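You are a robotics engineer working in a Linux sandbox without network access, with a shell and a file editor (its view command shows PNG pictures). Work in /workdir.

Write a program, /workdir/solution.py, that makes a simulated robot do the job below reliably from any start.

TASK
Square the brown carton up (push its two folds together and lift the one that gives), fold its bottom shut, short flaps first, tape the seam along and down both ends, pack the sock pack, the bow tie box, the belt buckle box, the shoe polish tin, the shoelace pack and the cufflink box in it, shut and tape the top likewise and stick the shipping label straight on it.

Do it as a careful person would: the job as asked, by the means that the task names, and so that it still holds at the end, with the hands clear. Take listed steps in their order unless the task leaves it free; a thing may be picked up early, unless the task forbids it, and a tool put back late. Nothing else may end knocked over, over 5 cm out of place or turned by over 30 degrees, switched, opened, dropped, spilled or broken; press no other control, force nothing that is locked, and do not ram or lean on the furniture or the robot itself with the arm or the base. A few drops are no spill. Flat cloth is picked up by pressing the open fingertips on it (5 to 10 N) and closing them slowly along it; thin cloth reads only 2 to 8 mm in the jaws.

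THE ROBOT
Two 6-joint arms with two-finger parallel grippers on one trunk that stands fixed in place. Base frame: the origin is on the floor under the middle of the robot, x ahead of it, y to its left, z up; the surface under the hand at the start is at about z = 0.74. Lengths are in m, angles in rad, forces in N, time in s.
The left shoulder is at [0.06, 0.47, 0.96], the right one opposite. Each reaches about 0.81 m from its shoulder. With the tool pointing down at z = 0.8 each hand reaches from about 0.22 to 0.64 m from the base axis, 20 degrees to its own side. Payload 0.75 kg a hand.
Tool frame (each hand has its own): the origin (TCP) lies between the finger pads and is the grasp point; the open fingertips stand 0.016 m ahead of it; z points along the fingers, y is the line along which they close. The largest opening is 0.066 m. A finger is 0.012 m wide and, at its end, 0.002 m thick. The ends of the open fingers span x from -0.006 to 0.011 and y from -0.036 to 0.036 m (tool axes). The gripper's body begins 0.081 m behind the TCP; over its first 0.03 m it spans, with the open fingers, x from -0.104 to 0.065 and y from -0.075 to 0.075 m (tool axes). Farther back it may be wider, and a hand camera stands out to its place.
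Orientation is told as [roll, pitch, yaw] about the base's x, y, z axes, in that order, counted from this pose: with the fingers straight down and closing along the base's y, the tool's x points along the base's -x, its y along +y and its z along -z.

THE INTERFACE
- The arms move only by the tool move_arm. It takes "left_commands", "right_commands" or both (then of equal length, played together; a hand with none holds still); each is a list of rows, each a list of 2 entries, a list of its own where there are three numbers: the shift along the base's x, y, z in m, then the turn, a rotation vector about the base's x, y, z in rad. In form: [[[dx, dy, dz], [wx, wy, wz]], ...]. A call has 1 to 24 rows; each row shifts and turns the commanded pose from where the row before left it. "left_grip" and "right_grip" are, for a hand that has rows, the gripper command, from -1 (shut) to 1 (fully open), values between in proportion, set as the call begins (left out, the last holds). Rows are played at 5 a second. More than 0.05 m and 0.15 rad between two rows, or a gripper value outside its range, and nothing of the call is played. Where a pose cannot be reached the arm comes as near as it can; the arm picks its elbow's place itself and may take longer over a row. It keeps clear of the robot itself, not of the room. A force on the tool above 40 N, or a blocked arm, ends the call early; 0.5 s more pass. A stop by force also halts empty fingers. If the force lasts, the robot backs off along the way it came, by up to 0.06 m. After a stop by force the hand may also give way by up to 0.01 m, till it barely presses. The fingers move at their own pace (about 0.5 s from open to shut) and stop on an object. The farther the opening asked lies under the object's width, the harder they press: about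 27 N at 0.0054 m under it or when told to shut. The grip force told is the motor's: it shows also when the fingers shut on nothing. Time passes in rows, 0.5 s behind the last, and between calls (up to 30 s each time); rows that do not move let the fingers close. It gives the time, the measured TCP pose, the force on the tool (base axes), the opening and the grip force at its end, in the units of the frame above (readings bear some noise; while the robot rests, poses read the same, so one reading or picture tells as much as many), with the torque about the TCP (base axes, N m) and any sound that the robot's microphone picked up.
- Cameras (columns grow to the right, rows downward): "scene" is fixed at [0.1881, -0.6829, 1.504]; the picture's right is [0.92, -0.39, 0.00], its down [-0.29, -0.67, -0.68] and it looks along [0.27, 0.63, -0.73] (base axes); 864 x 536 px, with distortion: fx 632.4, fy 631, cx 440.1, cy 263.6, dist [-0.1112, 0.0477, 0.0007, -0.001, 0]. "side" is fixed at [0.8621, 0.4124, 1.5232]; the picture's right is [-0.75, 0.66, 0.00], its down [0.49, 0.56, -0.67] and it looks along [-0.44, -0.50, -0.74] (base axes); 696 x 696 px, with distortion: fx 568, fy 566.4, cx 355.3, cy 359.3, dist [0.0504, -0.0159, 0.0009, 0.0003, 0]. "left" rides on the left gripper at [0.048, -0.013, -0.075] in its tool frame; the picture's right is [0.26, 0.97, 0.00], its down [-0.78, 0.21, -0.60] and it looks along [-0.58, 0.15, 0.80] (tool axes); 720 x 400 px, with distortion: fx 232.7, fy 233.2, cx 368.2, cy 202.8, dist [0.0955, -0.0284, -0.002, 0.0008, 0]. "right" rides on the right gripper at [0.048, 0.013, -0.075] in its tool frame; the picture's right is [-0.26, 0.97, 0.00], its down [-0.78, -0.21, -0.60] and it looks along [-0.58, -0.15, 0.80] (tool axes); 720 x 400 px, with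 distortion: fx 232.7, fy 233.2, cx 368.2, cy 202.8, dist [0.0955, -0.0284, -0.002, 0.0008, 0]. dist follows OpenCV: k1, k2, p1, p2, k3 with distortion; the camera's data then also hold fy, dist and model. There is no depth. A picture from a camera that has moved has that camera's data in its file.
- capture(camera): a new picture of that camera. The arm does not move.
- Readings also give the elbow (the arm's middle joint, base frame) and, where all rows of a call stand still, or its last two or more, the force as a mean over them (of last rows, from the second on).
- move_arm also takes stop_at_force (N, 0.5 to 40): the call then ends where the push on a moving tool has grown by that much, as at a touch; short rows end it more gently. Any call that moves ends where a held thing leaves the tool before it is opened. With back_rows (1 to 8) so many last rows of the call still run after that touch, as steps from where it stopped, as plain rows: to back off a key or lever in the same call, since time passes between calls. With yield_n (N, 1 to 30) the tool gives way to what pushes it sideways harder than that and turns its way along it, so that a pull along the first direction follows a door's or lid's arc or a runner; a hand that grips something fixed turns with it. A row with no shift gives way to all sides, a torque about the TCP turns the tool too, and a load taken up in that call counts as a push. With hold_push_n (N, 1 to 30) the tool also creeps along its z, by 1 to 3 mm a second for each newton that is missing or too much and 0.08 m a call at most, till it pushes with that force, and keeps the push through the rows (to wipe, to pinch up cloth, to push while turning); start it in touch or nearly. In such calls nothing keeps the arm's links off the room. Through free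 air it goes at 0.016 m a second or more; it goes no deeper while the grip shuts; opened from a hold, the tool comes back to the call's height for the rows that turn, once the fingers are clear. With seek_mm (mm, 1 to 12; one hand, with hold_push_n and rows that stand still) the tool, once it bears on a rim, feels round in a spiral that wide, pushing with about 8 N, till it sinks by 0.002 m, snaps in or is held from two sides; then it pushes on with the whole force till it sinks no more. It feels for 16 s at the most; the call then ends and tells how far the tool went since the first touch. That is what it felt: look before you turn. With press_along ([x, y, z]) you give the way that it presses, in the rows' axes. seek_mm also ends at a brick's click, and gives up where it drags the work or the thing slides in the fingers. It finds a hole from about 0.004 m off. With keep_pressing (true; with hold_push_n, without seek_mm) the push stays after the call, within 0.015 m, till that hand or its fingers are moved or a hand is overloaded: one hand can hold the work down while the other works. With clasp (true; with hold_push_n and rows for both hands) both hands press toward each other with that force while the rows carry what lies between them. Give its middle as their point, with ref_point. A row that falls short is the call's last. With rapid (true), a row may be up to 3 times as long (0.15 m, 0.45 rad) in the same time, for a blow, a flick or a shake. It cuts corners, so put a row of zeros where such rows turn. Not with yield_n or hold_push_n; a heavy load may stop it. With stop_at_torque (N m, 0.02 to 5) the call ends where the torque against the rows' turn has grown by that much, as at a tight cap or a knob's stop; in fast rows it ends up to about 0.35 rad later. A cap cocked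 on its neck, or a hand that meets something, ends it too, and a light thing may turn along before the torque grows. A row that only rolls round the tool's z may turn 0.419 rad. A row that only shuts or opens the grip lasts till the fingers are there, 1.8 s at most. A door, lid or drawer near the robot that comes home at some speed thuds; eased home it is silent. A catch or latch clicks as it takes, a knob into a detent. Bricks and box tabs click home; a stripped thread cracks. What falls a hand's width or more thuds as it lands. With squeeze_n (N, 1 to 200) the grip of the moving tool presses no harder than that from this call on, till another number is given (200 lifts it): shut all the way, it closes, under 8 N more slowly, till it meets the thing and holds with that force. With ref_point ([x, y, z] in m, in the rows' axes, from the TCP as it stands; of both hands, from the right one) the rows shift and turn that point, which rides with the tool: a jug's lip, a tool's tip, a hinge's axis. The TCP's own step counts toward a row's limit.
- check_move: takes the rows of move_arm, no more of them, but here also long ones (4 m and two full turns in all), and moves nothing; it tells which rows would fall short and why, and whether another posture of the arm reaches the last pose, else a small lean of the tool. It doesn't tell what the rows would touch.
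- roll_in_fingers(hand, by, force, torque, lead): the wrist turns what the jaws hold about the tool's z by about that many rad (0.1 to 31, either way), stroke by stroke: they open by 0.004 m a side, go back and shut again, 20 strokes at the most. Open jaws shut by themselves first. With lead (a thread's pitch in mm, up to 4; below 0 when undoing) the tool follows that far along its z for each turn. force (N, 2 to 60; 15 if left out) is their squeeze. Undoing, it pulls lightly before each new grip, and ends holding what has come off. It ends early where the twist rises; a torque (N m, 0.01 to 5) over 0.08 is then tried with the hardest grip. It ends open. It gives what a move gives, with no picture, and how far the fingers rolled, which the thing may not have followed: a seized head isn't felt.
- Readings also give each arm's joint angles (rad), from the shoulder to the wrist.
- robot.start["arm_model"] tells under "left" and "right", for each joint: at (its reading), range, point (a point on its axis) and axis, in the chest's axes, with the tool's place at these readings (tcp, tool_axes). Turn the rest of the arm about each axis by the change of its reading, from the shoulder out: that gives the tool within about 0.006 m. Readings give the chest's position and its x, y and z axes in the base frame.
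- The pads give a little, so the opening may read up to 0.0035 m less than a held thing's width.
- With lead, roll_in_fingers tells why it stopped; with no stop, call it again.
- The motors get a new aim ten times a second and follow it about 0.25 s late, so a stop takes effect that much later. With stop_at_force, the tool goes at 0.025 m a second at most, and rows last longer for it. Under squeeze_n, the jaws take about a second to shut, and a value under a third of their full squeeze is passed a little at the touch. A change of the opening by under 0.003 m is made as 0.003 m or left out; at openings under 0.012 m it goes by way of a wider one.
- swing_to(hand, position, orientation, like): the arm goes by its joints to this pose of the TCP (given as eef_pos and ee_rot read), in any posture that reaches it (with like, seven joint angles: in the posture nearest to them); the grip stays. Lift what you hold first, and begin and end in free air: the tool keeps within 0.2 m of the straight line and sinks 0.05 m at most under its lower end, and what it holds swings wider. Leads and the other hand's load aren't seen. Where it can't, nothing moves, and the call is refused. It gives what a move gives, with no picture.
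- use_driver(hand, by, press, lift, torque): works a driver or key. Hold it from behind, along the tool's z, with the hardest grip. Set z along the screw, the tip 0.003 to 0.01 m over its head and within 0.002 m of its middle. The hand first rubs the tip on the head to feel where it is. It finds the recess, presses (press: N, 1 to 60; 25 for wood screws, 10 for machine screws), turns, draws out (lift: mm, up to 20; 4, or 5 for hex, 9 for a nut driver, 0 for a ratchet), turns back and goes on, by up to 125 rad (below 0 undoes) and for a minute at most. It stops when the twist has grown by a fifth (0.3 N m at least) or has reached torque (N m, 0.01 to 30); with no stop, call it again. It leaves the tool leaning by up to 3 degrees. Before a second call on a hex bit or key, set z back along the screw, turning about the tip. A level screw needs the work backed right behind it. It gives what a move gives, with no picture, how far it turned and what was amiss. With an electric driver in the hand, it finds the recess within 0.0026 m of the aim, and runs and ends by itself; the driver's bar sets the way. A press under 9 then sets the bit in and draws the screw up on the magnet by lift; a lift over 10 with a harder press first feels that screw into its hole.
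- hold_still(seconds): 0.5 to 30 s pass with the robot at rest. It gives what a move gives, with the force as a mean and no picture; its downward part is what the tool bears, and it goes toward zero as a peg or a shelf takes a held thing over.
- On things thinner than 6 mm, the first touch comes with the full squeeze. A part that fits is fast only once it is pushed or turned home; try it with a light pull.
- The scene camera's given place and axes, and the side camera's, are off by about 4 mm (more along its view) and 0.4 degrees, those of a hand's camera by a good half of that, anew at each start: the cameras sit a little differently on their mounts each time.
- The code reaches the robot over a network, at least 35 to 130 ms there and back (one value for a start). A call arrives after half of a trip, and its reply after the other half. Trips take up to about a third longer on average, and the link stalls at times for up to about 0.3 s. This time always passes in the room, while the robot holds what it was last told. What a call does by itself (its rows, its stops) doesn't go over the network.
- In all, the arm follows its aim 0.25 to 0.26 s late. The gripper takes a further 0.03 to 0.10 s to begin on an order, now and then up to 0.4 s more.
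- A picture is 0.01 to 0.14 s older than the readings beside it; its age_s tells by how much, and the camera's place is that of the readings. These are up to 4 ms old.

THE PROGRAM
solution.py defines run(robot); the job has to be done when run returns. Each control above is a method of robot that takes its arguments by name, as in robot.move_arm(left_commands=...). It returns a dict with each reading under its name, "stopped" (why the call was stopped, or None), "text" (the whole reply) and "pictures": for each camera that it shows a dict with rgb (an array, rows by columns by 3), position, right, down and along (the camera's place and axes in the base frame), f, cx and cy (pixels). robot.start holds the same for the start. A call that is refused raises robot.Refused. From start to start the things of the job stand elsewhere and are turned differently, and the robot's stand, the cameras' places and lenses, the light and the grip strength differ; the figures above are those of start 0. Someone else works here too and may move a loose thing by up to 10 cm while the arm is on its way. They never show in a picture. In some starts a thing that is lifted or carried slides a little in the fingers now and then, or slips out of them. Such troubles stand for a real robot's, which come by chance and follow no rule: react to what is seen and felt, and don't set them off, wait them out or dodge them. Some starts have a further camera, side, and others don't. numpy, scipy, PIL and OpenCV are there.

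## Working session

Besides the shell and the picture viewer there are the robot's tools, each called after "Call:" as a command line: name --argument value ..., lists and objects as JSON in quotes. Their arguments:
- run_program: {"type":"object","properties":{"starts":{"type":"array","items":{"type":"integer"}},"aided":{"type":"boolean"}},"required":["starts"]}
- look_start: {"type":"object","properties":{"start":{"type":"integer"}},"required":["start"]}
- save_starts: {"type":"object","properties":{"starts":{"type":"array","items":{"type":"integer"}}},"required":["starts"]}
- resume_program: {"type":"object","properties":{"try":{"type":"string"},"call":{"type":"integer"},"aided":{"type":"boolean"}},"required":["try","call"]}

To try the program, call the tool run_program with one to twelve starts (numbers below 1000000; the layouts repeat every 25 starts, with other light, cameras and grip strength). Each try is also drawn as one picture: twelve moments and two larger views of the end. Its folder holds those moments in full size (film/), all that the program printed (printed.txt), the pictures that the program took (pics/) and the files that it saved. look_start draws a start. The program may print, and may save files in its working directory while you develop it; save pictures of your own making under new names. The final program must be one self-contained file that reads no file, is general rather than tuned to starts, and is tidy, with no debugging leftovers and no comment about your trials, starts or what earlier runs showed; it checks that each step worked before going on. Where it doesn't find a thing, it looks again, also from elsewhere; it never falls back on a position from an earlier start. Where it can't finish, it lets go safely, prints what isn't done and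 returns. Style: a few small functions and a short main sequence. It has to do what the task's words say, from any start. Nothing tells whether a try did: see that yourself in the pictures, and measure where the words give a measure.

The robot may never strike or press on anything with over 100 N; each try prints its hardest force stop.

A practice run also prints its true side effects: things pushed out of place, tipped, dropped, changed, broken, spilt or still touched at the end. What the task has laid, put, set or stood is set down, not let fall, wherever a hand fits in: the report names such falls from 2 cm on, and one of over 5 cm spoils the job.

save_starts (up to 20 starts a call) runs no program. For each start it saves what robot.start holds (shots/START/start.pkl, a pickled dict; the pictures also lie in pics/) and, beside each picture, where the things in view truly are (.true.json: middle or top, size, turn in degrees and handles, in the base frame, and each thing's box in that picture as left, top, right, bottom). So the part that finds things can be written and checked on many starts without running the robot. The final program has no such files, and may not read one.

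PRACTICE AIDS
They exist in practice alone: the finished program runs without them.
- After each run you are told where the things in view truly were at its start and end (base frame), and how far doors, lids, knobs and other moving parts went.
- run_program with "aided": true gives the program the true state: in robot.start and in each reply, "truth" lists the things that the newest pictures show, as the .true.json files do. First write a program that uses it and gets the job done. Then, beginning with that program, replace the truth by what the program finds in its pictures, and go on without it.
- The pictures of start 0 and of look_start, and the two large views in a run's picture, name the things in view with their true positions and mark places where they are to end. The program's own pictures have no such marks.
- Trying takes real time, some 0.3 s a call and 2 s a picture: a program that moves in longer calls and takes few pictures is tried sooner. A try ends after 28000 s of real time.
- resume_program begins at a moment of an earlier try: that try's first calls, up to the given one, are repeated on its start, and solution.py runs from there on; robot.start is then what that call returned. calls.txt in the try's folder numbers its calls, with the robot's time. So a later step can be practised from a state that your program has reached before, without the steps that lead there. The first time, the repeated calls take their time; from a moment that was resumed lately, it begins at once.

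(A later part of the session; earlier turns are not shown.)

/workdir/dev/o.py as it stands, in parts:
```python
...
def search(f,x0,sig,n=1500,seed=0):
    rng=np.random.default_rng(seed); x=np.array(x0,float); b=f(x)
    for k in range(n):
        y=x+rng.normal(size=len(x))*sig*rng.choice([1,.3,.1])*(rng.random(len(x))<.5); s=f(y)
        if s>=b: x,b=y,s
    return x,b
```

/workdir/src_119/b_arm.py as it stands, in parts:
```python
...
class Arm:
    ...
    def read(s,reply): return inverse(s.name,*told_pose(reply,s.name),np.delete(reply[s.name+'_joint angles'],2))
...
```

```bash
cd /workdir; cat src/f_survey.py; cat dev/pm.py; cat dev/h.py
```

```text
SECTION='Finding one\'s bearings'
ARM_SIGMA=np.array([.015,.015,.015,.05,.05,.04]+[.008]*6+[.002]*3+[.004]*3); SCENE_SIGMA=np.array([.005]*3+[.006]*3)
ALL_ROUND=[(0.10,0,0.33,0),(0.12,0.1,0.28,1.3),(0.22,0.12,0.24,0.3),(0.26,0,0.22,0),(0.22,-0.12,0.24,-0.3),(0.12,-0.1,0.28,-1.3),(0,0,0.27,-2.2)]
SPYING=[(0.04,0.06,0.32,0),(0.06,-0.06,0.32,1.2)]
GRID=np.moveaxis(np.mgrid[0.2:0.699:0.005,-0.7:0.699:0.005,TABLE+0.002:TABLE+0.1:0.02],0,-1)
class Job:
    """The robot and what it knows about the table."""
    def __init__(s,robot):
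        s.rig=Rig(robot); s.box=None; s.gun=None; s.label=None; s.goods=[]; s.packed=[]; s.shaken=False; s.carried=None; s.clutter=[]
    def around(s,*but):
        """Everything on the table as solids, but for some things."""
        things=[thing for thing in (s.gun,s.label,*s.goods) if thing and thing.place is not None and thing not in but]
        return s.clutter+[solid for thing in things for solid in thing.solids()]+(s.box.boards() if s.box and s.box not in but else [])
    def large(s,but):
        """The solids that may hide a thing or be taken for it."""
        return s.box.boards()+[solid for thing in (s.gun,s.label) if thing.place is not None and thing is not but for solid in thing.solids()]
    def look_at_box(s,corner_range=4,flap_range=10,hands=SIDE,or_else=()):
        """Find the carton again, if need be from more sides, as it is thought to be or else in one of some other states."""
        target=spot(s.box.place,s.box.rim()*0.7 if s.box.upright else 0.08*np.sin(s.box.corner)); views=[]; boxes=[s.box,*or_else]
        for stands,least in (([(0.27,0.12,0.25,0),(0.27,-0.12,0.25,0)],0.5),([(0.18,0,0.33,0),(0.35,0,0.2,0)],0.33)):
            for hand in hands: views+=look(s.rig,s.rig.arms[hand],target,stands,s.around()); s.park(s.rig.arms[hand])
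            views.append(s.rig.shoot('scene')); scores=[box.find(views,corner_range,flap_range,least) for box in boxes]
            if any(scores): s.box=boxes[np.argmax(scores)]; return
            corner_range*=3; flap_range*=2
        raise Trouble('the carton does not look as it should')
    def box_moved(s):
        """Whether the carton, seen from where the hands are, has been moved since it was last looked at; notes its new place."""
        box=copy.deepcopy(s.box); views=[s.rig.shoot(name) for name in ('scene',*SIDE)]
        moved=(box.find(views,0.1,0.1) or box.find(views[:1],0.1,0.1)) and norm((box.place-s.box.place)*[1,1,0.15])>0.014
        if moved: s.box.place=box.place
        return moved
    def check_box(s):
        if s.box_moved(): raise Trouble('the carton has been moved')
    def look_for(s,thing,arm,from_above=False):
        """Find a thing again from where the hand is, and failing that from further places; tells how far it has moved."""
        before=thing.place; views=look(s.rig,arm,thing.top(),SPYING,s.around()) if from_above else [s.rig.shoot(arm.name)]; views.append(s.rig.shoot('scene'))
        for k,shift in enumerate(((0,0),(0,0.15),(0,-0.15),(-0.1,0),(0.1,0),(0,0.3),(0,-0.3),(0,0))):
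            if thing.find(views,s.large(thing),s.edge,0.14 if k<2 else 1): return norm(thing.place[:2]-before[:2])
            views+=look(s.rig,arm,spot(before[:2]+shift),SPYING,s.around())
        raise Trouble(f'the {thing.name} is lost')
    def park(s,*arms):
        for arm in arms or s.rig.arms.values(): travel(s.rig,arm,PARK,s.around())
def find_flat(views):
    """The flat carton's rough place."""
    def parts(x): return [(CARD,[corners((spot(x,0.005),rz(x[2]),[TALL/2+FLAP,(LONG+SHORT)/2,0.001]))])]
    guesses=[(*xy,heading) for view in views for xy in view.blobs(CARD,0,0.02,0.2) for heading in rad([-60,-30,0,30,60,90])]
    place,share=match(views,parts,guesses,[0.02,0.02,0.1])
    if share<0.5: return None
    return Carton([*place[:2],wrap(place[2],np.pi)],corner=FLAT)
def calibrate(rig,box,views):
    """Find the errors of both arms and of the cameras, and the flat carton's place, from its outline in all the views."""
    share_of={'left':slice(3,21),'right':slice(21,39),'scene':slice(39,45)}
    def model(x): return box.boards(np.r_[x[:3],FLAT,np.zeros(4)]),[view.correct(x[share_of[view.name]]) for view in views]
    x,share=fit_outline(np.r_[box.place,np.zeros(42)],np.r_[0.02,0.02,0.05,ARM_SIGMA,ARM_SIGMA,SCENE_SIGMA],model,(35,20,8,4,3))
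    if share>0.6: box.place=x[:3]; rig.left.errors,rig.right.errors,rig.scene_errors=(x[part] for part in share_of.values())
    return share>0.6
def get_bearings(job):
    rig=job.rig; views=[rig.shoot(name) for name in ('scene',*SIDE)]; job.park()
    for attempt in range(3):
        views+=[rig.shoot('scene')]; box=find_flat(views); middle=spot(box.place if box else (0.45,0.15-0.3*attempt)); views=[]
        for arm in (rig.right,rig.left): views+=look(rig,arm,middle,ALL_ROUND,[]); job.park(arm)
        views+=[rig.shoot('scene')]
        if box and calibrate(rig,box,views): job.box=box; return views
    raise Trouble('the flat carton was not found')
def look_over(job):
    rig=job.rig; views=[]
    for arm,targets in ((rig.right,[(0.5,-0.55)]),(rig.left,[(0.38,0),(0.58,0.05),(0.58,0.25),(0.38,0.2),(0.38,0.4),(0.58,0.45)])):
        for target in targets: views+=look(rig,arm,spot(target),SPYING,job.around())
        job.park(arm)
    return views
def survey(job):
    views=get_bearings(job); views+=look_over(job); take_stock(job,views)
def take_stock(job,views):
    heights=carve(views); job.edge=GRID[np.argmax((heights[:,40:-40]==0).mean(1)>0.3),0,0,0]; job.gun,job.label,job.goods=Gun(),Label(),shopping_list()
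    for thing in (job.gun,job.label,*job.goods):
        if not thing.find(views,job.large(thing),job.edge): raise Trouble(f'the {thing.name} was not found')
    map_clutter(job,heights)
def carve(views):
    """For each spot of the grid, the height up to which no two views show the bare table through it."""
    points=GRID.reshape(-1,3); votes=0
    for view in views:
        _,saturation,value=view.hsv(); votes+=view.sees(points)&(view.sample(((saturation<0.13)&(value>0.6)).astype(np.float32),points)>0.9)
    return 0.02*np.cumprod(votes.reshape(GRID.shape[:3])<2,axis=2).sum(2)
def map_clutter(job,heights):
    """Whatever else stands on the table, as blocks."""
    floor=GRID[:,:,0].reshape(-1,3); job.clutter=[]; heights[GRID[:,:,0,0]<job.edge+0.01]=0
    spheres=np.column_stack([floor,np.full(len(floor),0.014)])
    for middle,M,half in job.around(): heights[gaps(spheres,stack([(spot(middle),M,half)])).reshape(heights.shape)<0]=0
    tiles=(heights*ndimage.binary_opening(heights>0,np.ones((2,2)))).reshape(50,2,140,2).max((1,3))
    while tiles.any():
        i,j=np.argwhere(tiles)[0]; height=tiles[i,j]; wide=np.argmin(np.append(tiles[i,j:]==height,False)); deep=np.argmin(np.append((tiles[i:,j:j+wide]==height).all(1),False))
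        low=np.array([0.1975+0.01*i,-0.7025+0.01*j,TABLE]); job.clutter.append(block(low,low+[0.01*deep,0.01*wide,height])); tiles[i:i+deep,j:j+wide]=0
"""pm RUN A B cam cols w [x0 y0 x1 y1]: montage of a run's pictures"""
import sys,glob,os,cv2,numpy as np
run,a,b,cam,cols,w=sys.argv[1],int(sys.argv[2]),int(sys.argv[3]),sys.argv[4],int(sys.argv[5]),int(sys.argv[6]); crop=list(map(int,sys.argv[7:11]))
d=sorted(glob.glob(f'/workdir/runs/{run}*'))[-1]; ims=[]
for f in sorted(glob.glob(d+'/pics/*.png'),key=lambda f:int(os.path.basename(f).split('_')[0])):
    n,name=os.path.basename(f)[:-4].split('_')
    if a<=int(n)<=b and name in cam.split(','):
        im=cv2.imread(f)
        if crop: im=im[crop[1]:crop[3],crop[0]:crop[2]]
        h=ims[0].shape[0] if ims else int(w*im.shape[0]/im.shape[1]); im=cv2.resize((255*(im/255.)**0.8).astype(np.uint8),(w,h),interpolation=cv2.INTER_AREA); cv2.putText(im,n+name[0],(4,16),0,0.55,(0,255,255),2); ims.append(im)
while len(ims)%cols: ims.append(ims[0]*0)
cv2.imwrite('/workdir/v/m.png',np.vstack([np.hstack(ims[i:i+cols]) for i in range(0,len(ims),cols)])); print(len(ims))
# ---- dev harness
import sys, os, pickle, json, glob, time, traceback
LOG=open('log.txt','w'); np.set_printoptions(precision=3,suppress=True,linewidth=220); deg=np.degrees
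def log(*a): print(*a,file=LOG); LOG.flush()
TRUTH={}; FRESH={}; COUNT=[0]; _call=Rig.call
def _logged(s,name,**kw):
    try: r=_call(s,name,**kw)
    except s.robot.Refused as e: COUNT[0]+=1; log(COUNT[0],'!! refused',name,str(e)[:150]); raise
    COUNT[0]+=1
    for t in r.get('truth',[]): TRUTH[t['name']]=t; FRESH[t['name']]=COUNT[0]
    for h,a in s.arms.items():
        if h+'_commands' in kw or kw.get('hand')==h:
            q=a.read(r); p,M=a.pose(q); p0,M0=a.pose()
            log(COUNT[0],name[0],h[0],'at',p,'err',np.round((p-p0)*1000).astype(int),'rot',np.round(turn_of(M@M0.T)*1000).astype(int),'push',np.round(a.push,1),'w',r[h+'_width'],'q',np.round(q,2),'F',r[h+'_force'])
    extra=[l for l in r['text'].split('\n') if l and not l.startswith(('left_','right_','chest','clock','left joints allow','right joints allow','stops so far'))]
    if extra==['heard: rip']: log('   rip')
    elif extra: log('   !!',COUNT[0],str(extra)[:200])
    return r
Rig.call=_logged
def now(n): return TRUTH[n] if n in TRUTH and COUNT[0]-FRESH[n]<25 else None
def true_box():
    f=lambda *ns:' '.join(('%.0f'%now('brown carton '+n)['now'] if now('brown carton '+n) else '.') for n in ns); c=now('brown carton'); W=('front','left','back','right')
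    return f"{c and (c['centre'],c['yaw'],c['tilt'])} wall {f('right wall')} bot {f(*[w+' bottom flap' for w in W])} top {f(*[w+' top flap' for w in W])}"
def watch(name,after,owner=None):
    f=getattr(owner,name) if owner else globals().get(name)
    if f is None: return
    def g(*a,**k):
        t=time.process_time(); out=f(*a,**k)
        try: after(out,time.process_time()-t,*a,**k)
        except Exception as e: log('## watch failed',name,repr(e))
        return out
    setattr(owner,name,g) if owner else globals().__setitem__(name,g)
SHARE=[0]
watch('fit_outline',lambda out,t,*a:SHARE.__setitem__(0,out[1]))
def box_error(box):
    c=now('brown carton')
    if not c: return ''
    m=min((b[0] for b in box.boards()[::6]),key=lambda m:norm(m-c['centre'])); return f"ERR {np.round((m-c['centre'])*1000).astype(int)} {wrap(deg(box.place[2])-c['yaw']-90,180):.1f}"
watch('find',lambda out,t,box,views,*a:log('##',COUNT[0],'box',int(out),'U' if box.upright else 'L',f'{SHARE[0]:.2f} {t:.0f}s',box.place[:2],f'{deg(box.place[2]):.1f} c{deg(box.corner):.0f}',np.round(box.flaps).astype(int),box_error(box),'|',true_box()),Carton)
watch('calibrate',lambda out,t,rig,box,views:log('##',COUNT[0],'cal',out,f'{SHARE[0]:.2f} {t:.0f}s n={len(views)}',box.place,box_error(box),'\n',*[f'{np.round(e*1000).astype(int)}\n' for e in (rig.left.errors,rig.right.errors,rig.scene_errors)]))
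if os.path.exists('/workdir/dev/h2.py'): exec(open('/workdir/dev/h2.py').read())
class Pickler(pickle.Pickler):
    def persistent_id(s,o):
        if isinstance(o,type) and o.__name__ in globals() and globals()[o.__name__] is o and o.__name__!='Rotation': return o.__name__
class Unpickler(pickle.Unpickler):
    def persistent_load(s,n): return globals()[n]
def checkpoint(job,k):
    rig=job.rig; robot,reply=rig.robot,rig.reply; rig.robot=None; rig.reply={a:b for a,b in reply.items() if a!='pictures'}; views=job.__dict__.pop('views',None)
    with open(f'ck_{k}.pkl','wb') as f: Pickler(f).dump((COUNT[0],job,TRUTH,FRESH))
    rig.robot,rig.reply=robot,reply
def restore(run,k):
    with open(sorted(glob.glob(f'/workdir/runs/{run}*/ck_{k}.pkl'))[0],'rb') as f: COUNT[0],job,T,F=Unpickler(f).load()
    TRUTH.update(T); FRESH.update(F)
    job.rig.heard=''; job.__dict__.setdefault('shaken',False)
    if not hasattr(job.rig,'greys'): job.rig.greys={n:table_grey(cv2.imread(glob.glob(f'/workdir/runs/{run}*/pics/000_{n}.png')[0])[:,:,::-1].copy()) for n in ('scene',*SIDE)}
    for g in job.goods: g.__dict__.update({k:v for n in shopping_list() if n.name==g.name for k,v in n.__dict__.items()})
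    return job
_shoot=Rig.shoot; SHOTS=[]
def _kept(s,name):
    r=s.robot.capture(camera=name); COUNT[0]+=1; log(COUNT[0],'capture',name); c=r['pictures'][name]
    for t in r.get('truth',[]): TRUTH[t['name']]=t; FRESH[t['name']]=COUNT[0]
    with open('shots.pkl','ab') as f: pickle.dump((COUNT[0],name,{k:w for k,w in s.reply.items() if k not in('pictures','text','truth')},{k:w for k,w in c.items() if k!='rgb'},int(c['rgb'][::7,::7].sum()),r.get('truth',[])),f)
    return View(s,name,c)
Rig.shoot=_kept
_play=Rig.play
def _snapped(s,**paths):
    out=_play(s,**paths); f=sys._getframe(1); names=[]
    while f: names.append(f.f_code.co_name); f=f.f_back
    if SNAP and SNAP.split(':')[0] in names and not {'travel','look_at_box','look_for'}&set(names):
        for cam in (SNAP.split(':')[1:] or ['scene']): s.shoot(cam)
        log('#t',COUNT[0],true_box())
    return out
Rig.play=_snapped
def run(robot):
    first=0
    if RESUME: job=restore(*RESUME); job.rig.robot=robot; first=RESUME[1]
    else: job=Job(robot)
    t0=time.time()
    for k in range(first,min(len(STEPS),STOP)):
        name,step=STEPS[k]; checkpoint(job,k); log('## STEP',k,name,'at call',COUNT[0],f'{time.time()-t0:.0f}s')
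        try: do(job,step)
        except Exception as e:
            log('## FAILED',k,name,repr(e),'\n',''.join(traceback.format_exc().splitlines(True)[-14:])); print('FAILED',k,name,repr(e)); checkpoint(job,'fail')
            if 'dry' in os.getcwd(): raise
            for n in ('scene','left','right'): job.rig.shoot(n)
            withdraw(job); return
    checkpoint(job,k+1); STOP>50 and withdraw(job); log('## END at call',COUNT[0],f'{time.time()-t0:.0f}s'); print('done',k)
```

```bash
cd /workdir; python3 dev/pm.py 119_start284 98 213 scene,left 4 480; cat src/b_arm.py | sed -n '1,200p'
```

```text
16
SECTION='The arms'
SIDE={'left':-1,'right':1}; UPPER_ARM=np.array([0.05955,0,0.3]); FOREARM=0.3; WRIST=0.1997; FLANGE=np.array([[0,0,1.],[0,1,0],[-1,0,0]])
LOW=np.array([-3.054,-1.815,0.035,-3.054,-1.833,-3.054]); HIGH=np.array([3.054,1.222,3.107,3.054,2.199,3.054])
PARK=np.array([-1.3,-0.6,2.35,0,0.7,0])
NOTE='How far each joint trails its aim through friction (rad) and gives under load (rad per N m).'
FRICTION=np.array([5.,13,10,5,3,7])*0.001; GIVE=np.array([12.5,6,4,13,7,20])*0.001; MOST_BIAS=GIVE*[5,6,4,1.5,2,0.5]
def shoulder(hand): return np.array([0.06,-0.47*SIDE[hand],0.96])
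def chain(hand,q):
    """The tool's pose, and a point on each joint's axis with that axis."""
    side=SIDE[hand]; base=shoulder(hand); A=rz(side*q[0]); B=A@ry(q[1]); C=B@ry(q[2]-np.pi/2); D=C@rx(side*q[3]); E=D@ry(q[4]); F=E@rx(side*q[5])
    elbow=base+B@UPPER_ARM; wrist=elbow+C[:,0]*FOREARM; axes=[side*A[:,2],A[:,1],B[:,1],side*C[:,0],D[:,1],side*E[:,0]]
    return wrist+F[:,0]*WRIST,F@FLANGE,np.array([base,base,elbow,wrist,wrist,wrist]),np.array(axes)
def inverse(hand,p,M,near):
    """The joints for a tool pose, with the wrist flipped the way that is nearer to `near`."""
    side=SIDE[hand]; wrist=p-M[:,2]*WRIST-shoulder(hand); upper=norm(UPPER_ARM); far=np.clip(norm(wrist),0.01,upper+FOREARM-0.0001)
    crook=np.arctan2(UPPER_ARM[0],UPPER_ARM[2]); inner=np.arccos(np.clip((upper**2+far**2-FOREARM**2)/(2*upper*far),-1,1))
    yaw=np.arctan2(wrist[1],wrist[0]); lift=np.arctan2(norm(wrist[:2]),wrist[2])-inner-crook
    elbow=np.pi-np.arccos((upper**2+FOREARM**2-far**2)/(2*upper*FOREARM))+crook
    W=(rz(yaw)@ry(lift+elbow-np.pi/2)).T@M@FLANGE.T; bend=np.arccos(np.clip(W[0,0],-1,1))
    both=[np.array([side*yaw,lift,elbow,side*np.arctan2(k*W[1,0],-k*W[2,0]),k*bend,side*np.arctan2(k*W[0,1],k*W[0,2])]) for k in (1,-1)]
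    return min(both,key=lambda q:np.abs(q-near).sum())
def told_pose(reply,hand): return np.array(reply[hand+'_eef_pos']),Rotation.from_euler('xyz',reply[hand+'_ee_rot']).as_matrix()@DOWN
class Arm:
    """One soft arm: where it is meant to be (q), how it is off (errors), and what it holds and pushes with."""
    def __init__(s,name,reply):
        s.name=name; s.errors=np.zeros(18); s.grip=1; s.halt(reply); s.let_go()
    def read(s,reply): return inverse(s.name,*told_pose(reply,s.name),np.delete(reply[s.name+'_joint angles'],2))
    def halt(s,reply):
        """Take up from wherever the arm has been stopped."""
        s.q=s.read(reply); s.sent=told_pose(reply,s.name); s.in_step=False; s.way=np.zeros(6); s.pushed=NO_PUSH; s.relax()
    def relax(s): s.push=NO_PUSH; s.give=np.zeros(3); s.bias=np.zeros(6)
    def let_go(s): s.held=np.zeros((0,4)); s.lever=np.zeros(3); s.load=np.zeros(3),0; s.widest=1
    def pose(s,q=None,errors=None):
        """The tool's true pose; the errors are the joints' offsets and the shoulder's shift and turn."""
        errors=s.errors if errors is None else errors; p,M=chain(s.name,(s.q if q is None else q)+errors[:6])[:2]; base=shoulder(s.name); B=rv(errors[9:12])
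        return base+B@(p-base)+errors[6:9],B@M
    def solve(s,pose,near):
        base=shoulder(s.name); B=rv(s.errors[9:12]).T
        q=inverse(s.name,base+B@(pose[0]-s.errors[6:9]-base),B@pose[1],near+s.errors[:6])-s.errors[:6]
        if (q<LOW+0.03).any() or (q>HIGH-0.03).any() or q[2]<0.5: raise Unreachable(f'the {s.name} hand cannot reach {pose[0].round(2)}')
        return q
    def follow(s,pose,last):
        """Joints for a pose close by; where the wrist is straight they give up a little of its turn."""
        try:
            q=s.solve(pose,last)
            if np.abs(q-last).max()<0.3: return q
        except Unreachable:
            if abs(last[4])>0.3: raise
        q=last
        for _ in range(7):
            p,M=s.pose(q); points,axes=chain(s.name,q+s.errors[:6])[2:]; miss=pose[0]-p; twist=turn_of(pose[1]@M.T)
            J=np.vstack([np.cross(axes,p-points).T*1000,axes.T*60,np.eye(6)*3])
            q=np.clip(q+np.linalg.lstsq(J,np.r_[miss*1000,twist*60,(last-q)*3],rcond=None)[0],LOW+0.03,HIGH-0.03)
        if norm(miss)>0.002 or norm(twist)>0.06: raise Unreachable(f'the {s.name} hand cannot pass {pose[0].round(2)}')
        return q
    def track(s,poses,step=0.03,q=None):
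        """Joints along straight lines through the poses."""
        q=s.q if q is None else q; path=[]
        for (p,M),goal in zip([s.pose(q)]+poses,poses):
            shift=goal[0]-p; turn=turn_of(goal[1]@M.T); n=int(max(norm(shift)/step,norm(turn)/0.1))+1
            for k in range(1,n+1): q=s.follow((p+shift*k/n,rv(turn*k/n)@M),q); path.append(q)
        return path
    def can_track(s,poses):
        try: return bool(s.track(poses))
        except Unreachable: return False
    def sweep(s,goal): return list(np.linspace(s.q,goal,int(np.abs(goal-s.q).max()/0.1)+2)[1:])
    def aim(s,q,part=1):
        """The pose to command so that the arm comes to q in spite of friction, weight and its push."""
        s.way=np.clip(s.way+(q-s.q)/0.002,-1,1); s.q=q; p,M,points,axes=chain(s.name,q); force=s.pushed*(1-part)+s.push*part
        if part==1: s.pushed=s.push
        def torque(at,force): return np.cross(axes,p+M@at-points)@force
        lead=torque(-0.1*Z,Z)*[0,0.055,0,0.16,0.12,0]+GIVE*(torque(s.load[0],Z*s.load[1])+torque(s.lever,force))
        return chain(s.name,np.clip(q+FRICTION*s.way+s.bias+lead,LOW+0.005,HIGH-0.005))[:2]
class Rig:
    """The robot with both its arms. Moves take each hand's way under that hand's name."""
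    def __init__(s,robot):
        s.robot=robot; s.reply=robot.start; s.arms={hand:Arm(hand,s.reply) for hand in SIDE}; s.left,s.right=s.arms.values(); s.scene_errors=np.zeros(6); s.heard=''
        s.greys={name:table_grey(s.reply['pictures'][name]['rgb']) for name in ('scene',*SIDE)}
    def call(s,name,**arguments):
        s.reply=getattr(s.robot,name)(**arguments); s.heard+=s.reply['text'].partition('heard:')[2].partition('\n')[0]
        if 'left the tool' in s.reply['text']: s.left.halt(s.reply); s.right.halt(s.reply)
        return s.reply
    def other(s,arm): return s.left if arm is s.right else s.right
    def at(s,arm): return arm.pose(arm.read(s.reply))
    def width(s,arm): return s.reply[arm.name+'_width']
    def wait(s,seconds): s.call('hold_still',seconds=seconds)
    def play(s,**paths):
        """Go through lists of joints; tells whether nothing stopped the arms."""
        n=max(map(len,paths.values())); rows={hand:[] for hand in paths}
        for k in range(n):
            steps={}
            for hand,path in paths.items():
                arm=s.arms[hand]; p,M=arm.aim(path[min(k,len(path)-1)],(k+1)/n); steps[hand]=np.array([p-arm.sent[0],turn_of(M@arm.sent[1].T)]); arm.sent=p,M
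            parts=int(max((norm(step)/[0.049,0.148]).max() for step in steps.values()))+1
            for hand,step in steps.items(): rows[hand]+=[(step/parts).tolist()]*parts
        for k in range(0,len(rows[hand]),24):
            reply=s.call('move_arm',**{hand+'_commands':rows[hand][k:k+24] for hand in paths},**{hand+'_grip':s.arms[hand].grip for hand in paths})
            if reply['stopped'] or 'out of reach' in reply['text']:
                for hand in paths: s.arms[hand].halt(reply)
                return False
        return True
    def grip(s,arm,grip):
        """Move the fingers and return their opening."""
        arm.grip=grip; s.play(**{arm.name:[arm.q]*5}); return s.width(arm)
    def squeeze(s,arm,force):
        """Shut the fingers with a force that they keep to from now on, and return their opening."""
        arm.grip=-1; still=[[[0,0,0]]*2]*8; s.call('move_arm',squeeze_n=force,**{arm.name+'_commands':still,arm.name+'_grip':-1}); return s.width(arm)
    def go(s,step=0.015,**ways):
        """Go straight to a pose, or through a list of poses."""
        return s.play(**{hand:s.arms[hand].track(way if isinstance(way,list) else [way],step) for hand,way in ways.items()})
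    def settle(s,*arms,within=0.002):
        """Make up for what the resting arms are off."""
        for _ in range(3):
            todo={}
            for arm in arms:
                lag=arm.q-arm.read(s.reply); (p,M),(p_now,M_now)=arm.pose(),s.at(arm); big=np.abs(lag)>0.0015
                if norm(p-p_now)>within or norm(turn_of(M@M_now.T))>5*within:
                    arm.bias+=np.clip(lag,-0.03,0.03)*big; arm.way=np.where(big&(arm.way*lag<0),0.7*np.sign(lag),arm.way); todo[arm.name]=[arm.q]
            if not todo or not s.play(**todo): return
    def servo(s,**ways):
        """Go through lists of steps (pose, push, normal), a call each, making up for what the soft joints have lagged.
        Where a normal is given the hand keeps its push along it and finds its own place.
        Tells whether all went through, with no stop and no jaws pried open."""
        for steps in zip(*ways.values()):
            steps={s.arms[hand]:step for hand,step in zip(ways,steps)}
            for arm,step in steps.items(): arm.push=step[1]
            if not s.go(0.012,**{arm.name:(step[0][0]+arm.give,step[0][1]) for arm,step in steps.items()}): return False
            for arm,((p,M),_,*normals) in steps.items():
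                p_now,M_now=s.at(arm)
                for normal in normals:
                    arm.give=np.clip(arm.give+normal*(normal@(p_now-p-arm.give+(M_now-M)@arm.lever)),-0.02,0.02); arm.q=arm.follow((p+arm.give,M),arm.q)
                lag=arm.q-arm.read(s.reply); arm.bias=np.clip(arm.bias+0.7*lag*(np.abs(lag)>0.0015),-MOST_BIAS,MOST_BIAS)
                if s.width(arm)>arm.widest: return False
        return True
    def steer(s,**ways):
        """Servo through poses in free air."""
        return s.servo(**{hand:[(pose,NO_PUSH) for pose in way] for hand,way in ways.items()})
    def swing(s,arm,q):
        """Let the robot itself take an arm to these joints, which also brings the commanded pose back in step."""
        before=arm.q; p,M=arm.aim(q); angles=Rotation.from_matrix(M@DOWN.T).as_euler('xyz')
        try: reply=s.call('swing_to',hand=arm.name,position=p.tolist(),orientation=angles.tolist(),like=np.insert(q,2,0).tolist())
        except s.robot.Refused: arm.q=before; return s.play(**{arm.name:arm.sweep(q)})
        arm.sent=p,M; arm.in_step=True
        if reply['stopped']: arm.halt(reply)
        return arm.in_step
    def slew(s,arm,goal):
        """Straight move of the joints; rows cannot pass a straight wrist, so that stretch is swung."""
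        path=arm.sweep(goal); least=0.12 if min(arm.q[4],goal[4])>0.12 else 0.3
        while path:
            bent=[abs(q[4])>least for q in path]
            if bent[0] and abs(arm.q[4])>least and arm.in_step: n=(bent+[False]).index(False); fine=s.play(**{arm.name:path[:n]})
            else: n=min((bent+[True]).index(True)+1,len(path),10); fine=s.swing(arm,path[n-1])
            if not fine: return False
            if np.abs(arm.read(s.reply)-arm.q).max()>0.5 and abs(arm.q[4])>0.12: arm.halt(s.reply); return False
            path=path[n:]
        return True
    def shoot(s,name): return View(s,name,s.robot.capture(camera=name)['pictures'][name])
```

View /workdir/v/m.png

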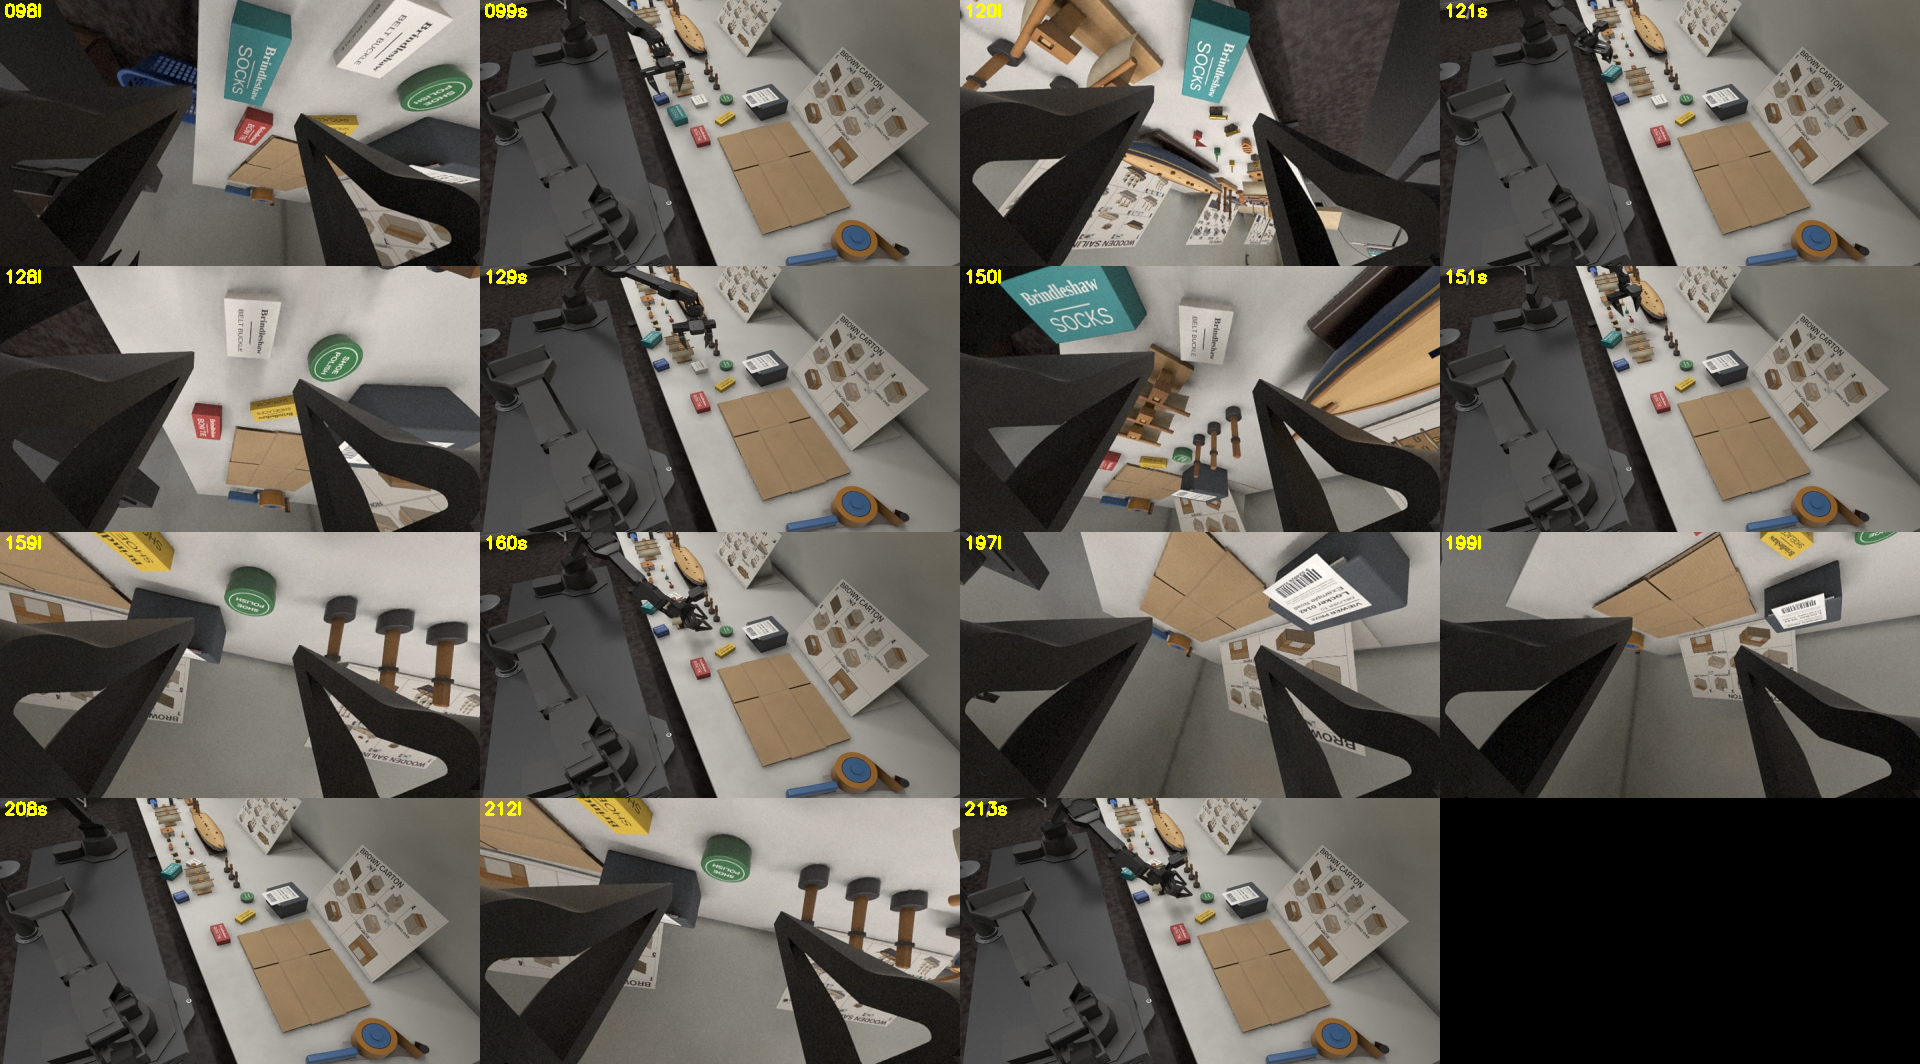

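```bash
cd /workdir; grep -n "STEP\|## .* box" runs/115_start14/log.txt | cut -c1-230 | head -30; awk '/## STEP 1/{f=1} f' runs/115_start14/log.txt | grep -n "push \[ *[-0-9. ]*-4\. *\]" | head -3
```

```text
1:## STEP 0 find the things at call 0 0s
83:## 74 bow tie box True 0.79 2.5s [0.444 0.098 0.1  ] ERR [ 3 -1] 1
86:## 74 belt buckle box True 0.67 3.3s [0.511 0.19  1.525] ERR [ 1 -3] 1
87:## 74 cufflink box True 0.82 2.7s [0.546 0.097 2.783] ERR [ 3 -1] 5
89:## STEP 1 square the carton at call 74 215s
157:## 131 bow tie box True 0.80 0.3s [0.445 0.097 0.071] ERR [ 4 -2] -1
160:## 131 belt buckle box True 0.62 0.5s [0.511 0.192 1.458] ERR [ 1 -1] -2
161:## 131 cufflink box True 0.73 0.2s [0.547 0.097 2.754] ERR [ 4 -1] 4
181:## 147 box 121120 L 0.93 3s [ 0.474 -0.211] 1.8 c2 [0 0 0 0] ERR [ 2 -2  0] -0.2 | ([0.47, -0.124, 0.742], -88.0, 0) wall 2 bot 0 0 0 -0 top 0 0 0 -0
191:## 156 box 162506 L 0.85 3s [ 0.475 -0.211] 1.8 c2 [0 0 0 0] ERR [ 2 -3  0] -0.2 | ([0.47, -0.124, 0.742], -88.0, 0) wall 2 bot 0 0 0 -0 top 0 0 0 -0
226:## 178 box 204109 L 0.96 4s [ 0.474 -0.225] 2.4 c2 [ 1  0  0 -1] ERR [ 1 -2  0] -0.6 | ([0.469, -0.138, 0.742], -87.0, 0) wall 2 bot 0 0 0 -0 top . 0 0 -0
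227:## 178 box 204108 L 0.96 3s [ 0.474 -0.225] 2.4 c2 [ 1  0  0 -1] ERR [ 1 -2  0] -0.6 | ([0.469, -0.138, 0.742], -87.0, 0) wall 2 bot 0 0 0 -0 top . 0 0 -0
228:## 178 box 204108 L 0.96 3s [ 0.474 -0.225] 2.4 c2 [ 1  0  0 -1] ERR [ 1 -2  0] -0.6 | ([0.469, -0.138, 0.742], -87.0, 0) wall 2 bot 0 0 0 -0 top . 0 0 -0
236:## 185 bow tie box True 0.77 0.2s [0.446 0.096 0.079] ERR [ 5 -3] -0
239:## 185 belt buckle box True 0.71 0.5s [0.512 0.192 1.453] ERR [ 2 -1] -3
240:## 185 cufflink box True 0.73 0.2s [0.546 0.096 2.794] ERR [ 3 -2] 6
250:## 192 box 163875 L 0.84 3s [ 0.475 -0.225] 2.4 c2 [ 1  0  0 -1] ERR [ 2 -2  0] -0.6 | ([0.469, -0.138, 0.742], -87.0, 0) wall 2 bot 0 0 0 -0 top 0 0 0 -0
286:## 215 box 205520 L 0.95 4s [ 0.473 -0.234] 5.0 c2 [ 1  0  0 -2] ERR [ 1 -2  0] -0.0 | ([0.464, -0.147, 0.742], -85.0, 0) wall 2 bot 0 0 0 -0 top . 0 0 -0
287:## 215 box 205525 L 0.94 4s [ 0.473 -0.233] 5.0 c2 [ 1  0  0 -1] ERR [ 1 -2  0] -0.0 | ([0.464, -0.147, 0.742], -85.0, 0) wall 2 bot 0 0 0 -0 top . 0 0 -0
288:## 215 box 205525 L 0.94 4s [ 0.473 -0.233] 5.0 c2 [ 1  0  0 -1] ERR [ 1 -2  0] -0.0 | ([0.464, -0.147, 0.742], -85.0, 0) wall 2 bot 0 0 0 -0 top . 0 0 -0
296:## 222 bow tie box True 0.77 0.2s [0.446 0.096 0.081] ERR [ 5 -3] -0
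299:## 222 belt buckle box True 0.73 0.6s [0.512 0.19  1.489] ERR [ 2 -3] -1
300:## 222 cufflink box True 0.72 0.3s [0.545 0.096 2.802] ERR [ 2 -2] 7
309:## 228 box 164915 L 0.85 3s [ 0.473 -0.233] 4.9 c2 [ 1  0  0 -1] ERR [ 2 -1  0] -0.1 | ([0.464, -0.147, 0.742], -85.0, 0) wall 2 bot 0 0 0 -0 top 0 0 0 -0
368:## 268 box 198265 L 0.90 3s [ 0.466 -0.151] 5.4 c91 [ 0  0 -1  0] ERR [ 3 -2  0] 0.4 | ([0.463, -0.151, 0.742], -85.0, 0) wall 91 bot 0 0 0 -0 top 0 0 0 -0
369:## 268 box 198265 L 0.90 3s [ 0.466 -0.151] 5.4 c91 [ 0  0 -1  0] ERR [ 3 -2  0] 0.4 | ([0.463, -0.151, 0.742], -85.0, 0) wall 91 bot 0 0 0 -0 top 0 0 0 -0
370:## 268 box 0 L 0.36 4s [ 0.471 -0.208] 5.0 c46 [0 0 0 0] ERR [2 2 0] -0.0 | ([0.463, -0.151, 0.742], -85.0, 0) wall 91 bot 0 0 0 -0 top 0 0 0 -0
115:162 m l at [ 0.456 -0.008  0.756] err [-14 -12   3] rot [  0   2 -26] push [ 0.2 -7.2 -4. ] w 0.0 q [0.76 1.01 1.02 0.48 0.88 0.47] F [-7.7, 8.0, 1.6]
118:163 m l at [ 0.455 -0.009  0.756] err [-15 -13   3] rot [  0   2 -28] push [ 0.2 -7.2 -4. ] w 0.0 q [0.76 1.01 1.02 0.48 0.88 0.47] F [-6.3, 7.3, 3.5]
120:164 m l at [ 0.457 -0.009  0.757] err [-13 -13   3] rot [ -7  -4 -26] push [ 0.1 -3.6 -4. ] w 0.0 q [0.76 1.01 1.02 0.49 0.87 0.46] F [-0.3, -0.9, 2.4]
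```

```bash
cd /workdir; python3 - <<'E'
import re
L=open('runs/115_start14/log.txt').read().split('\n')
idx=[i for i,l in enumerate(L) if re.search(r'push \[[^\]]*-4\. *\]',l) and ' l at' in l]
shown=set()
for i in idx:
    for j in range(i-4,i+2):
        if j not in shown and ' at ' in L[j]:
            shown.add(j); print(re.sub(r' +',' ',re.sub(r' w [\d.]+','',L[j]))[:190])
    if len(shown)>60: break
E
```

```text
160 m l at [0.468 0.014 0.758] err [-1 1 -3] rot [ 8 7 -1] push [0. 0. 0.] q [0.72 0.98 1.07 0.49 0.88 0.45] F [5.6, -4.8, -3.6]
160 m r at [ 0.481 -0.398 0.773] err [-1 0 1] rot [ 4 4 -6] push [0. 0. 0.] q [0.11 0.56 1.79 0.18 0.79 0.02] F [-0.9, -0.4, -5.7]
161 m l at [0.469 0.002 0.756] err [ 0 -1 3] rot [-4 -2 2] push [0. 0. 0.] q [0.73 1.01 1.02 0.49 0.87 0.47] F [-10.8, 10.5, 2.8]
161 m r at [ 0.483 -0.386 0.773] err [1 0 2] rot [ 5 -4 -13] push [0. 0. 0.] q [0.14 0.56 1.79 0.18 0.78 0.05] F [-8.2, -2.1, 2.4]
162 m l at [ 0.456 -0.008 0.756] err [-14 -12 3] rot [ 0 2 -26] push [ 0.2 -7.2 -4. ] q [0.76 1.01 1.02 0.48 0.88 0.47] F [-7.7, 8.0, 1.6]
162 m r at [ 0.48 -0.367 0.772] err [-2 18 3] rot [12 -4 15] push [-0.2 8. -0.1] q [0.18 0.56 1.78 0.19 0.77 0.05] F [-5.9, -1.6, 2.0]
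163 m l at [ 0.455 -0.009 0.756] err [-15 -13 3] rot [ 0 2 -28] push [ 0.2 -7.2 -4. ] q [0.76 1.01 1.02 0.48 0.88 0.47] F [-6.3, 7.3, 3.5]
163 m r at [ 0.478 -0.363 0.804] err [-4 19 3] rot [ 8 -1 24] push [-0.2 8. -0.7] q [0.19 0.49 1.78 0.17 0.85 0.08] F [-0.4, -0.6, -5.4]
164 m l at [ 0.457 -0.009 0.757] err [-13 -13 3] rot [ -7 -4 -26] push [ 0.1 -3.6 -4. ] q [0.76 1.01 1.02 0.49 0.87 0.46] F [-0.3, -0.9, 2.4]
164 m r at [ 0.479 -0.376 0.776] err [-3 10 1] rot [ 9 -1 13] push [-0.1 4. -0.1] q [0.17 0.55 1.79 0.19 0.78 0.04] F [1.8, 0.6, 3.1]
196 m l at [ 0.468 -0.002 0.762] err [ 2 -1 1] rot [-5 -5 0] push [0. 0. 0.] q [0.74 1. 1.01 0.47 0.88 0.5 ] F [6.1, -4.8, -5.2]
196 m r at [ 0.484 -0.41 0.775] err [0 1 1] rot [ 1 -1 -6] push [0. 0. 0.] q [ 0.09 0.55 1.79 0.18 0.79 -0.02] F [-5.9, -0.8, 0.8]
197 m l at [ 0.47 -0.012 0.76 ] err [ 3 -2 6] rot [-10 -12 -5] push [0. 0. 0.] q [0.75 1.04 0.95 0.46 0.89 0.51] F [-10.5, 11.2, 4.1]
197 m r at [ 0.486 -0.397 0.773] err [2 2 1] rot [ 6 -1 -3] push [0. 0. 0.] q [0.12 0.56 1.77 0.18 0.79 0. ] F [-8.3, -2.1, 3.3]
198 m l at [ 0.458 -0.023 0.761] err [ -9 -14 8] rot [-15 -9 -23] push [ 0.3 -7.2 -4. ] q [0.77 1.04 0.95 0.47 0.89 0.52] F [-10.0, 10.1, 4.5]
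198 m r at [ 0.483 -0.376 0.774] err [-1 23 2] rot [13 -1 25] push [-0.3 8. -0.1] q [0.16 0.57 1.77 0.19 0.79 0.01] F [-6.5, -1.9, 2.3]
199 m l at [ 0.458 -0.023 0.761] err [ -9 -14 8] rot [-15 -9 -23] push [ 0.3 -7.2 -4. ] q [0.78 1.04 0.95 0.47 0.89 0.52] F [-3.1, 5.6, 2.7]
199 m r at [ 0.482 -0.374 0.805] err [-2 22 2] rot [ 9 1 34] push [-0.3 8. -0.7] q [0.17 0.5 1.76 0.17 0.87 0.03] F [0.4, -0.8, -4.9]
200 m l at [ 0.458 -0.024 0.761] err [ -9 -14 8] rot [-17 -10 -28] push [ 0.2 -3.6 -4. ] q [0.78 1.04 0.95 0.47 0.89 0.51] F [-4.3, 2.9, 4.3]
200 m r at [ 0.481 -0.386 0.778] err [-2 13 1] rot [ 8 8 15] push [-0.2 4. -0.1] q [0.14 0.55 1.78 0.18 0.81 0.01] F [1.3, 2.3, 3.4]
231 m l at [ 0.455 -0.008 0.757] err [ 0 2 -3] rot [2 8 2] push [0. 0. 0.] q [0.77 0.99 1.06 0.46 0.84 0.57] F [2.3, -1.8, 2.1]
232 m l at [ 0.457 -0.009 0.758] err [ 1 1 -2] rot [1 4 7] push [0. 0. 0.] q [0.77 0.99 1.05 0.45 0.83 0.58] F [0.0, 0.0, -3.6]
233 m l at [ 0.458 -0.02 0.757] err [ 2 -1 3] rot [-1 -6 1] push [0. 0. 0.] q [0.78 1.03 0.99 0.44 0.85 0.6 ] F [-10.4, 10.6, 2.5]
233 m r at [ 0.492 -0.408 0.77 ] err [ 2 -1 0] rot [ 4 -4 -6] push [0. 0. 0.] q [ 0.09 0.59 1.75 0.18 0.81 -0.06] F [-4.8, -0.7, 2.8]
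234 m l at [ 0.457 -0.021 0.757] err [ 1 -2 4] rot [ 0 -6 -1] push [ 0.6 -7.2 -4. ] q [0.78 1.02 0.99 0.44 0.85 0.6 ] F [-2.1, 7.6, 3.1]
234 m r at [ 0.491 -0.406 0.768] err [1 2 0] rot [ 2 2 -2] push [-0.7 8. -0.1] q [ 0.1 0.59 1.75 0.17 0.81 -0.06] F [-5.8, -8.0, 3.0]
235 m l at [ 0.457 -0.02 0.757] err [ 1 -2 4] rot [ 1 -6 -1] push [ 0.8 -9. -4. ] q [0.78 1.02 0.99 0.44 0.85 0.6 ] F [-4.0, 11.6, 5.3]
235 m r at [ 0.491 -0.405 0.782] err [1 1 1] rot [2 2 4] push [-0.9 10. -0.4] q [ 0.1 0.56 1.74 0.17 0.84 -0.05] F [1.8, -8.3, -6.4]
236 m l at [ 0.456 -0.02 0.756] err [ 0 -1 3] rot [ 3 -3 -4] push [ 1.1 -12.5 -4. ] q [0.78 1.02 0.99 0.44 0.86 0.6 ] F [-7.9, 17.4, 4.4]
236 m r at [ 0.492 -0.403 0.794] err [2 2 2] rot [-2 -2 9] push [-1.2 13.9 -0.9] q [ 0.1 0.54 1.74 0.16 0.87 -0.04] F [2.8, -11.7, -4.9]
237 m l at [ 0.456 -0.02 0.756] err [ 0 -1 3] rot [ 3 -4 -6] push [ 1.3 -15.2 -4. ] q [0.78 1.02 0.99 0.44 0.85 0.6 ] F [2.2, 10.6, 3.6]
237 m r at [ 0.493 -0.4 0.806] err [3 3 2] rot [-4 -5 12] push [-1.5 16.9 -1.6] q [ 0.11 0.51 1.73 0.15 0.9 -0.03] F [3.3, -15.0, -3.6]
238 m l at [ 0.456 -0.02 0.756] err [ 0 -1 3] rot [ 5 -1 -4] push [ 1.5 -17.8 -4. ] q [0.78 1.02 0.99 0.44 0.86 0.6 ] F [-11.2, 25.8, 4.3]
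238 m r at [ 0.492 -0.396 0.818] err [3 4 3] rot [-3 -7 15] push [-1.7 19.8 -2.5] q [ 0.12 0.49 1.73 0.15 0.92 -0.02] F [1.2, -17.0, -2.8]
239 m l at [ 0.456 -0.02 0.756] err [ 0 -1 3] rot [ 5 -3 -6] push [ 1.3 -15.1 -4. ] q [0.78 1.02 0.99 0.43 0.86 0.6 ] F [-4.2, 17.3, 4.2]
239 m r at [ 0.491 -0.39 0.833] err [3 4 4] rot [ 1 -9 19] push [-1.5 16.7 -2.7] q [ 0.13 0.46 1.72 0.15 0.96 -0.01] F [0.4, -14.2, -1.2]
240 m l at [ 0.456 -0.02 0.756] err [ 0 -1 3] rot [ 3 -2 -10] push [ 0.8 -8.7 -4. ] q [0.78 1.03 0.98 0.44 0.86 0.59] F [-11.0, 19.2, 5.2]
240 m r at [ 0.49 -0.377 0.859] err [2 0 2] rot [-5 -8 13] push [-0.8 9.6 -2.5] q [0.17 0.41 1.69 0.14 1.02 0.05] F [1.2, -9.2, -2.5]
241 m l at [ 0.456 -0.02 0.756] err [ 0 -1 2] rot [ 3 -3 -6] push [ 0.4 -5. -4. ] q [0.78 1.03 0.99 0.44 0.86 0.6 ] F [1.5, 3.1, 3.5]
241 m r at [ 0.487 -0.348 0.891] err [ 2 -2 3] rot [-5 -2 8] push [-0.5 5.6 -2.1] q [0.23 0.37 1.63 0.13 1.11 0.14] F [0.3, -5.5, -3.3]
242 m l at [ 0.456 -0.019 0.755] err [ 0 -1 2] rot [ 3 -3 -4] push [ 0.3 -3.2 -4. ] q [0.78 1.03 0.99 0.44 0.85 0.6 ] F [-2.5, 5.0, 4.1]
242 m r at [ 0.483 -0.311 0.916] err [ 1 -2 4] rot [-2 -5 6] push [-0.3 3.6 -1.8] q [0.32 0.36 1.57 0.13 1.18 0.23] F [-1.9, -4.7, -3.4]
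243 m l at [ 0.456 -0.019 0.755] err [0 0 1] rot [ 1 -1 -8] push [ 0.2 -2.3 -4. ] q [0.78 1.03 0.99 0.44 0.86 0.59] F [-0.1, 2.2, 5.2]
243 m r at [ 0.481 -0.29 0.924] err [ 2 -6 3] rot [-5 -6 -3] push [-0.2 2.6 -1.5] q [0.36 0.36 1.53 0.12 1.2 0.3 ] F [-9.1, -8.6, 5.4]
```

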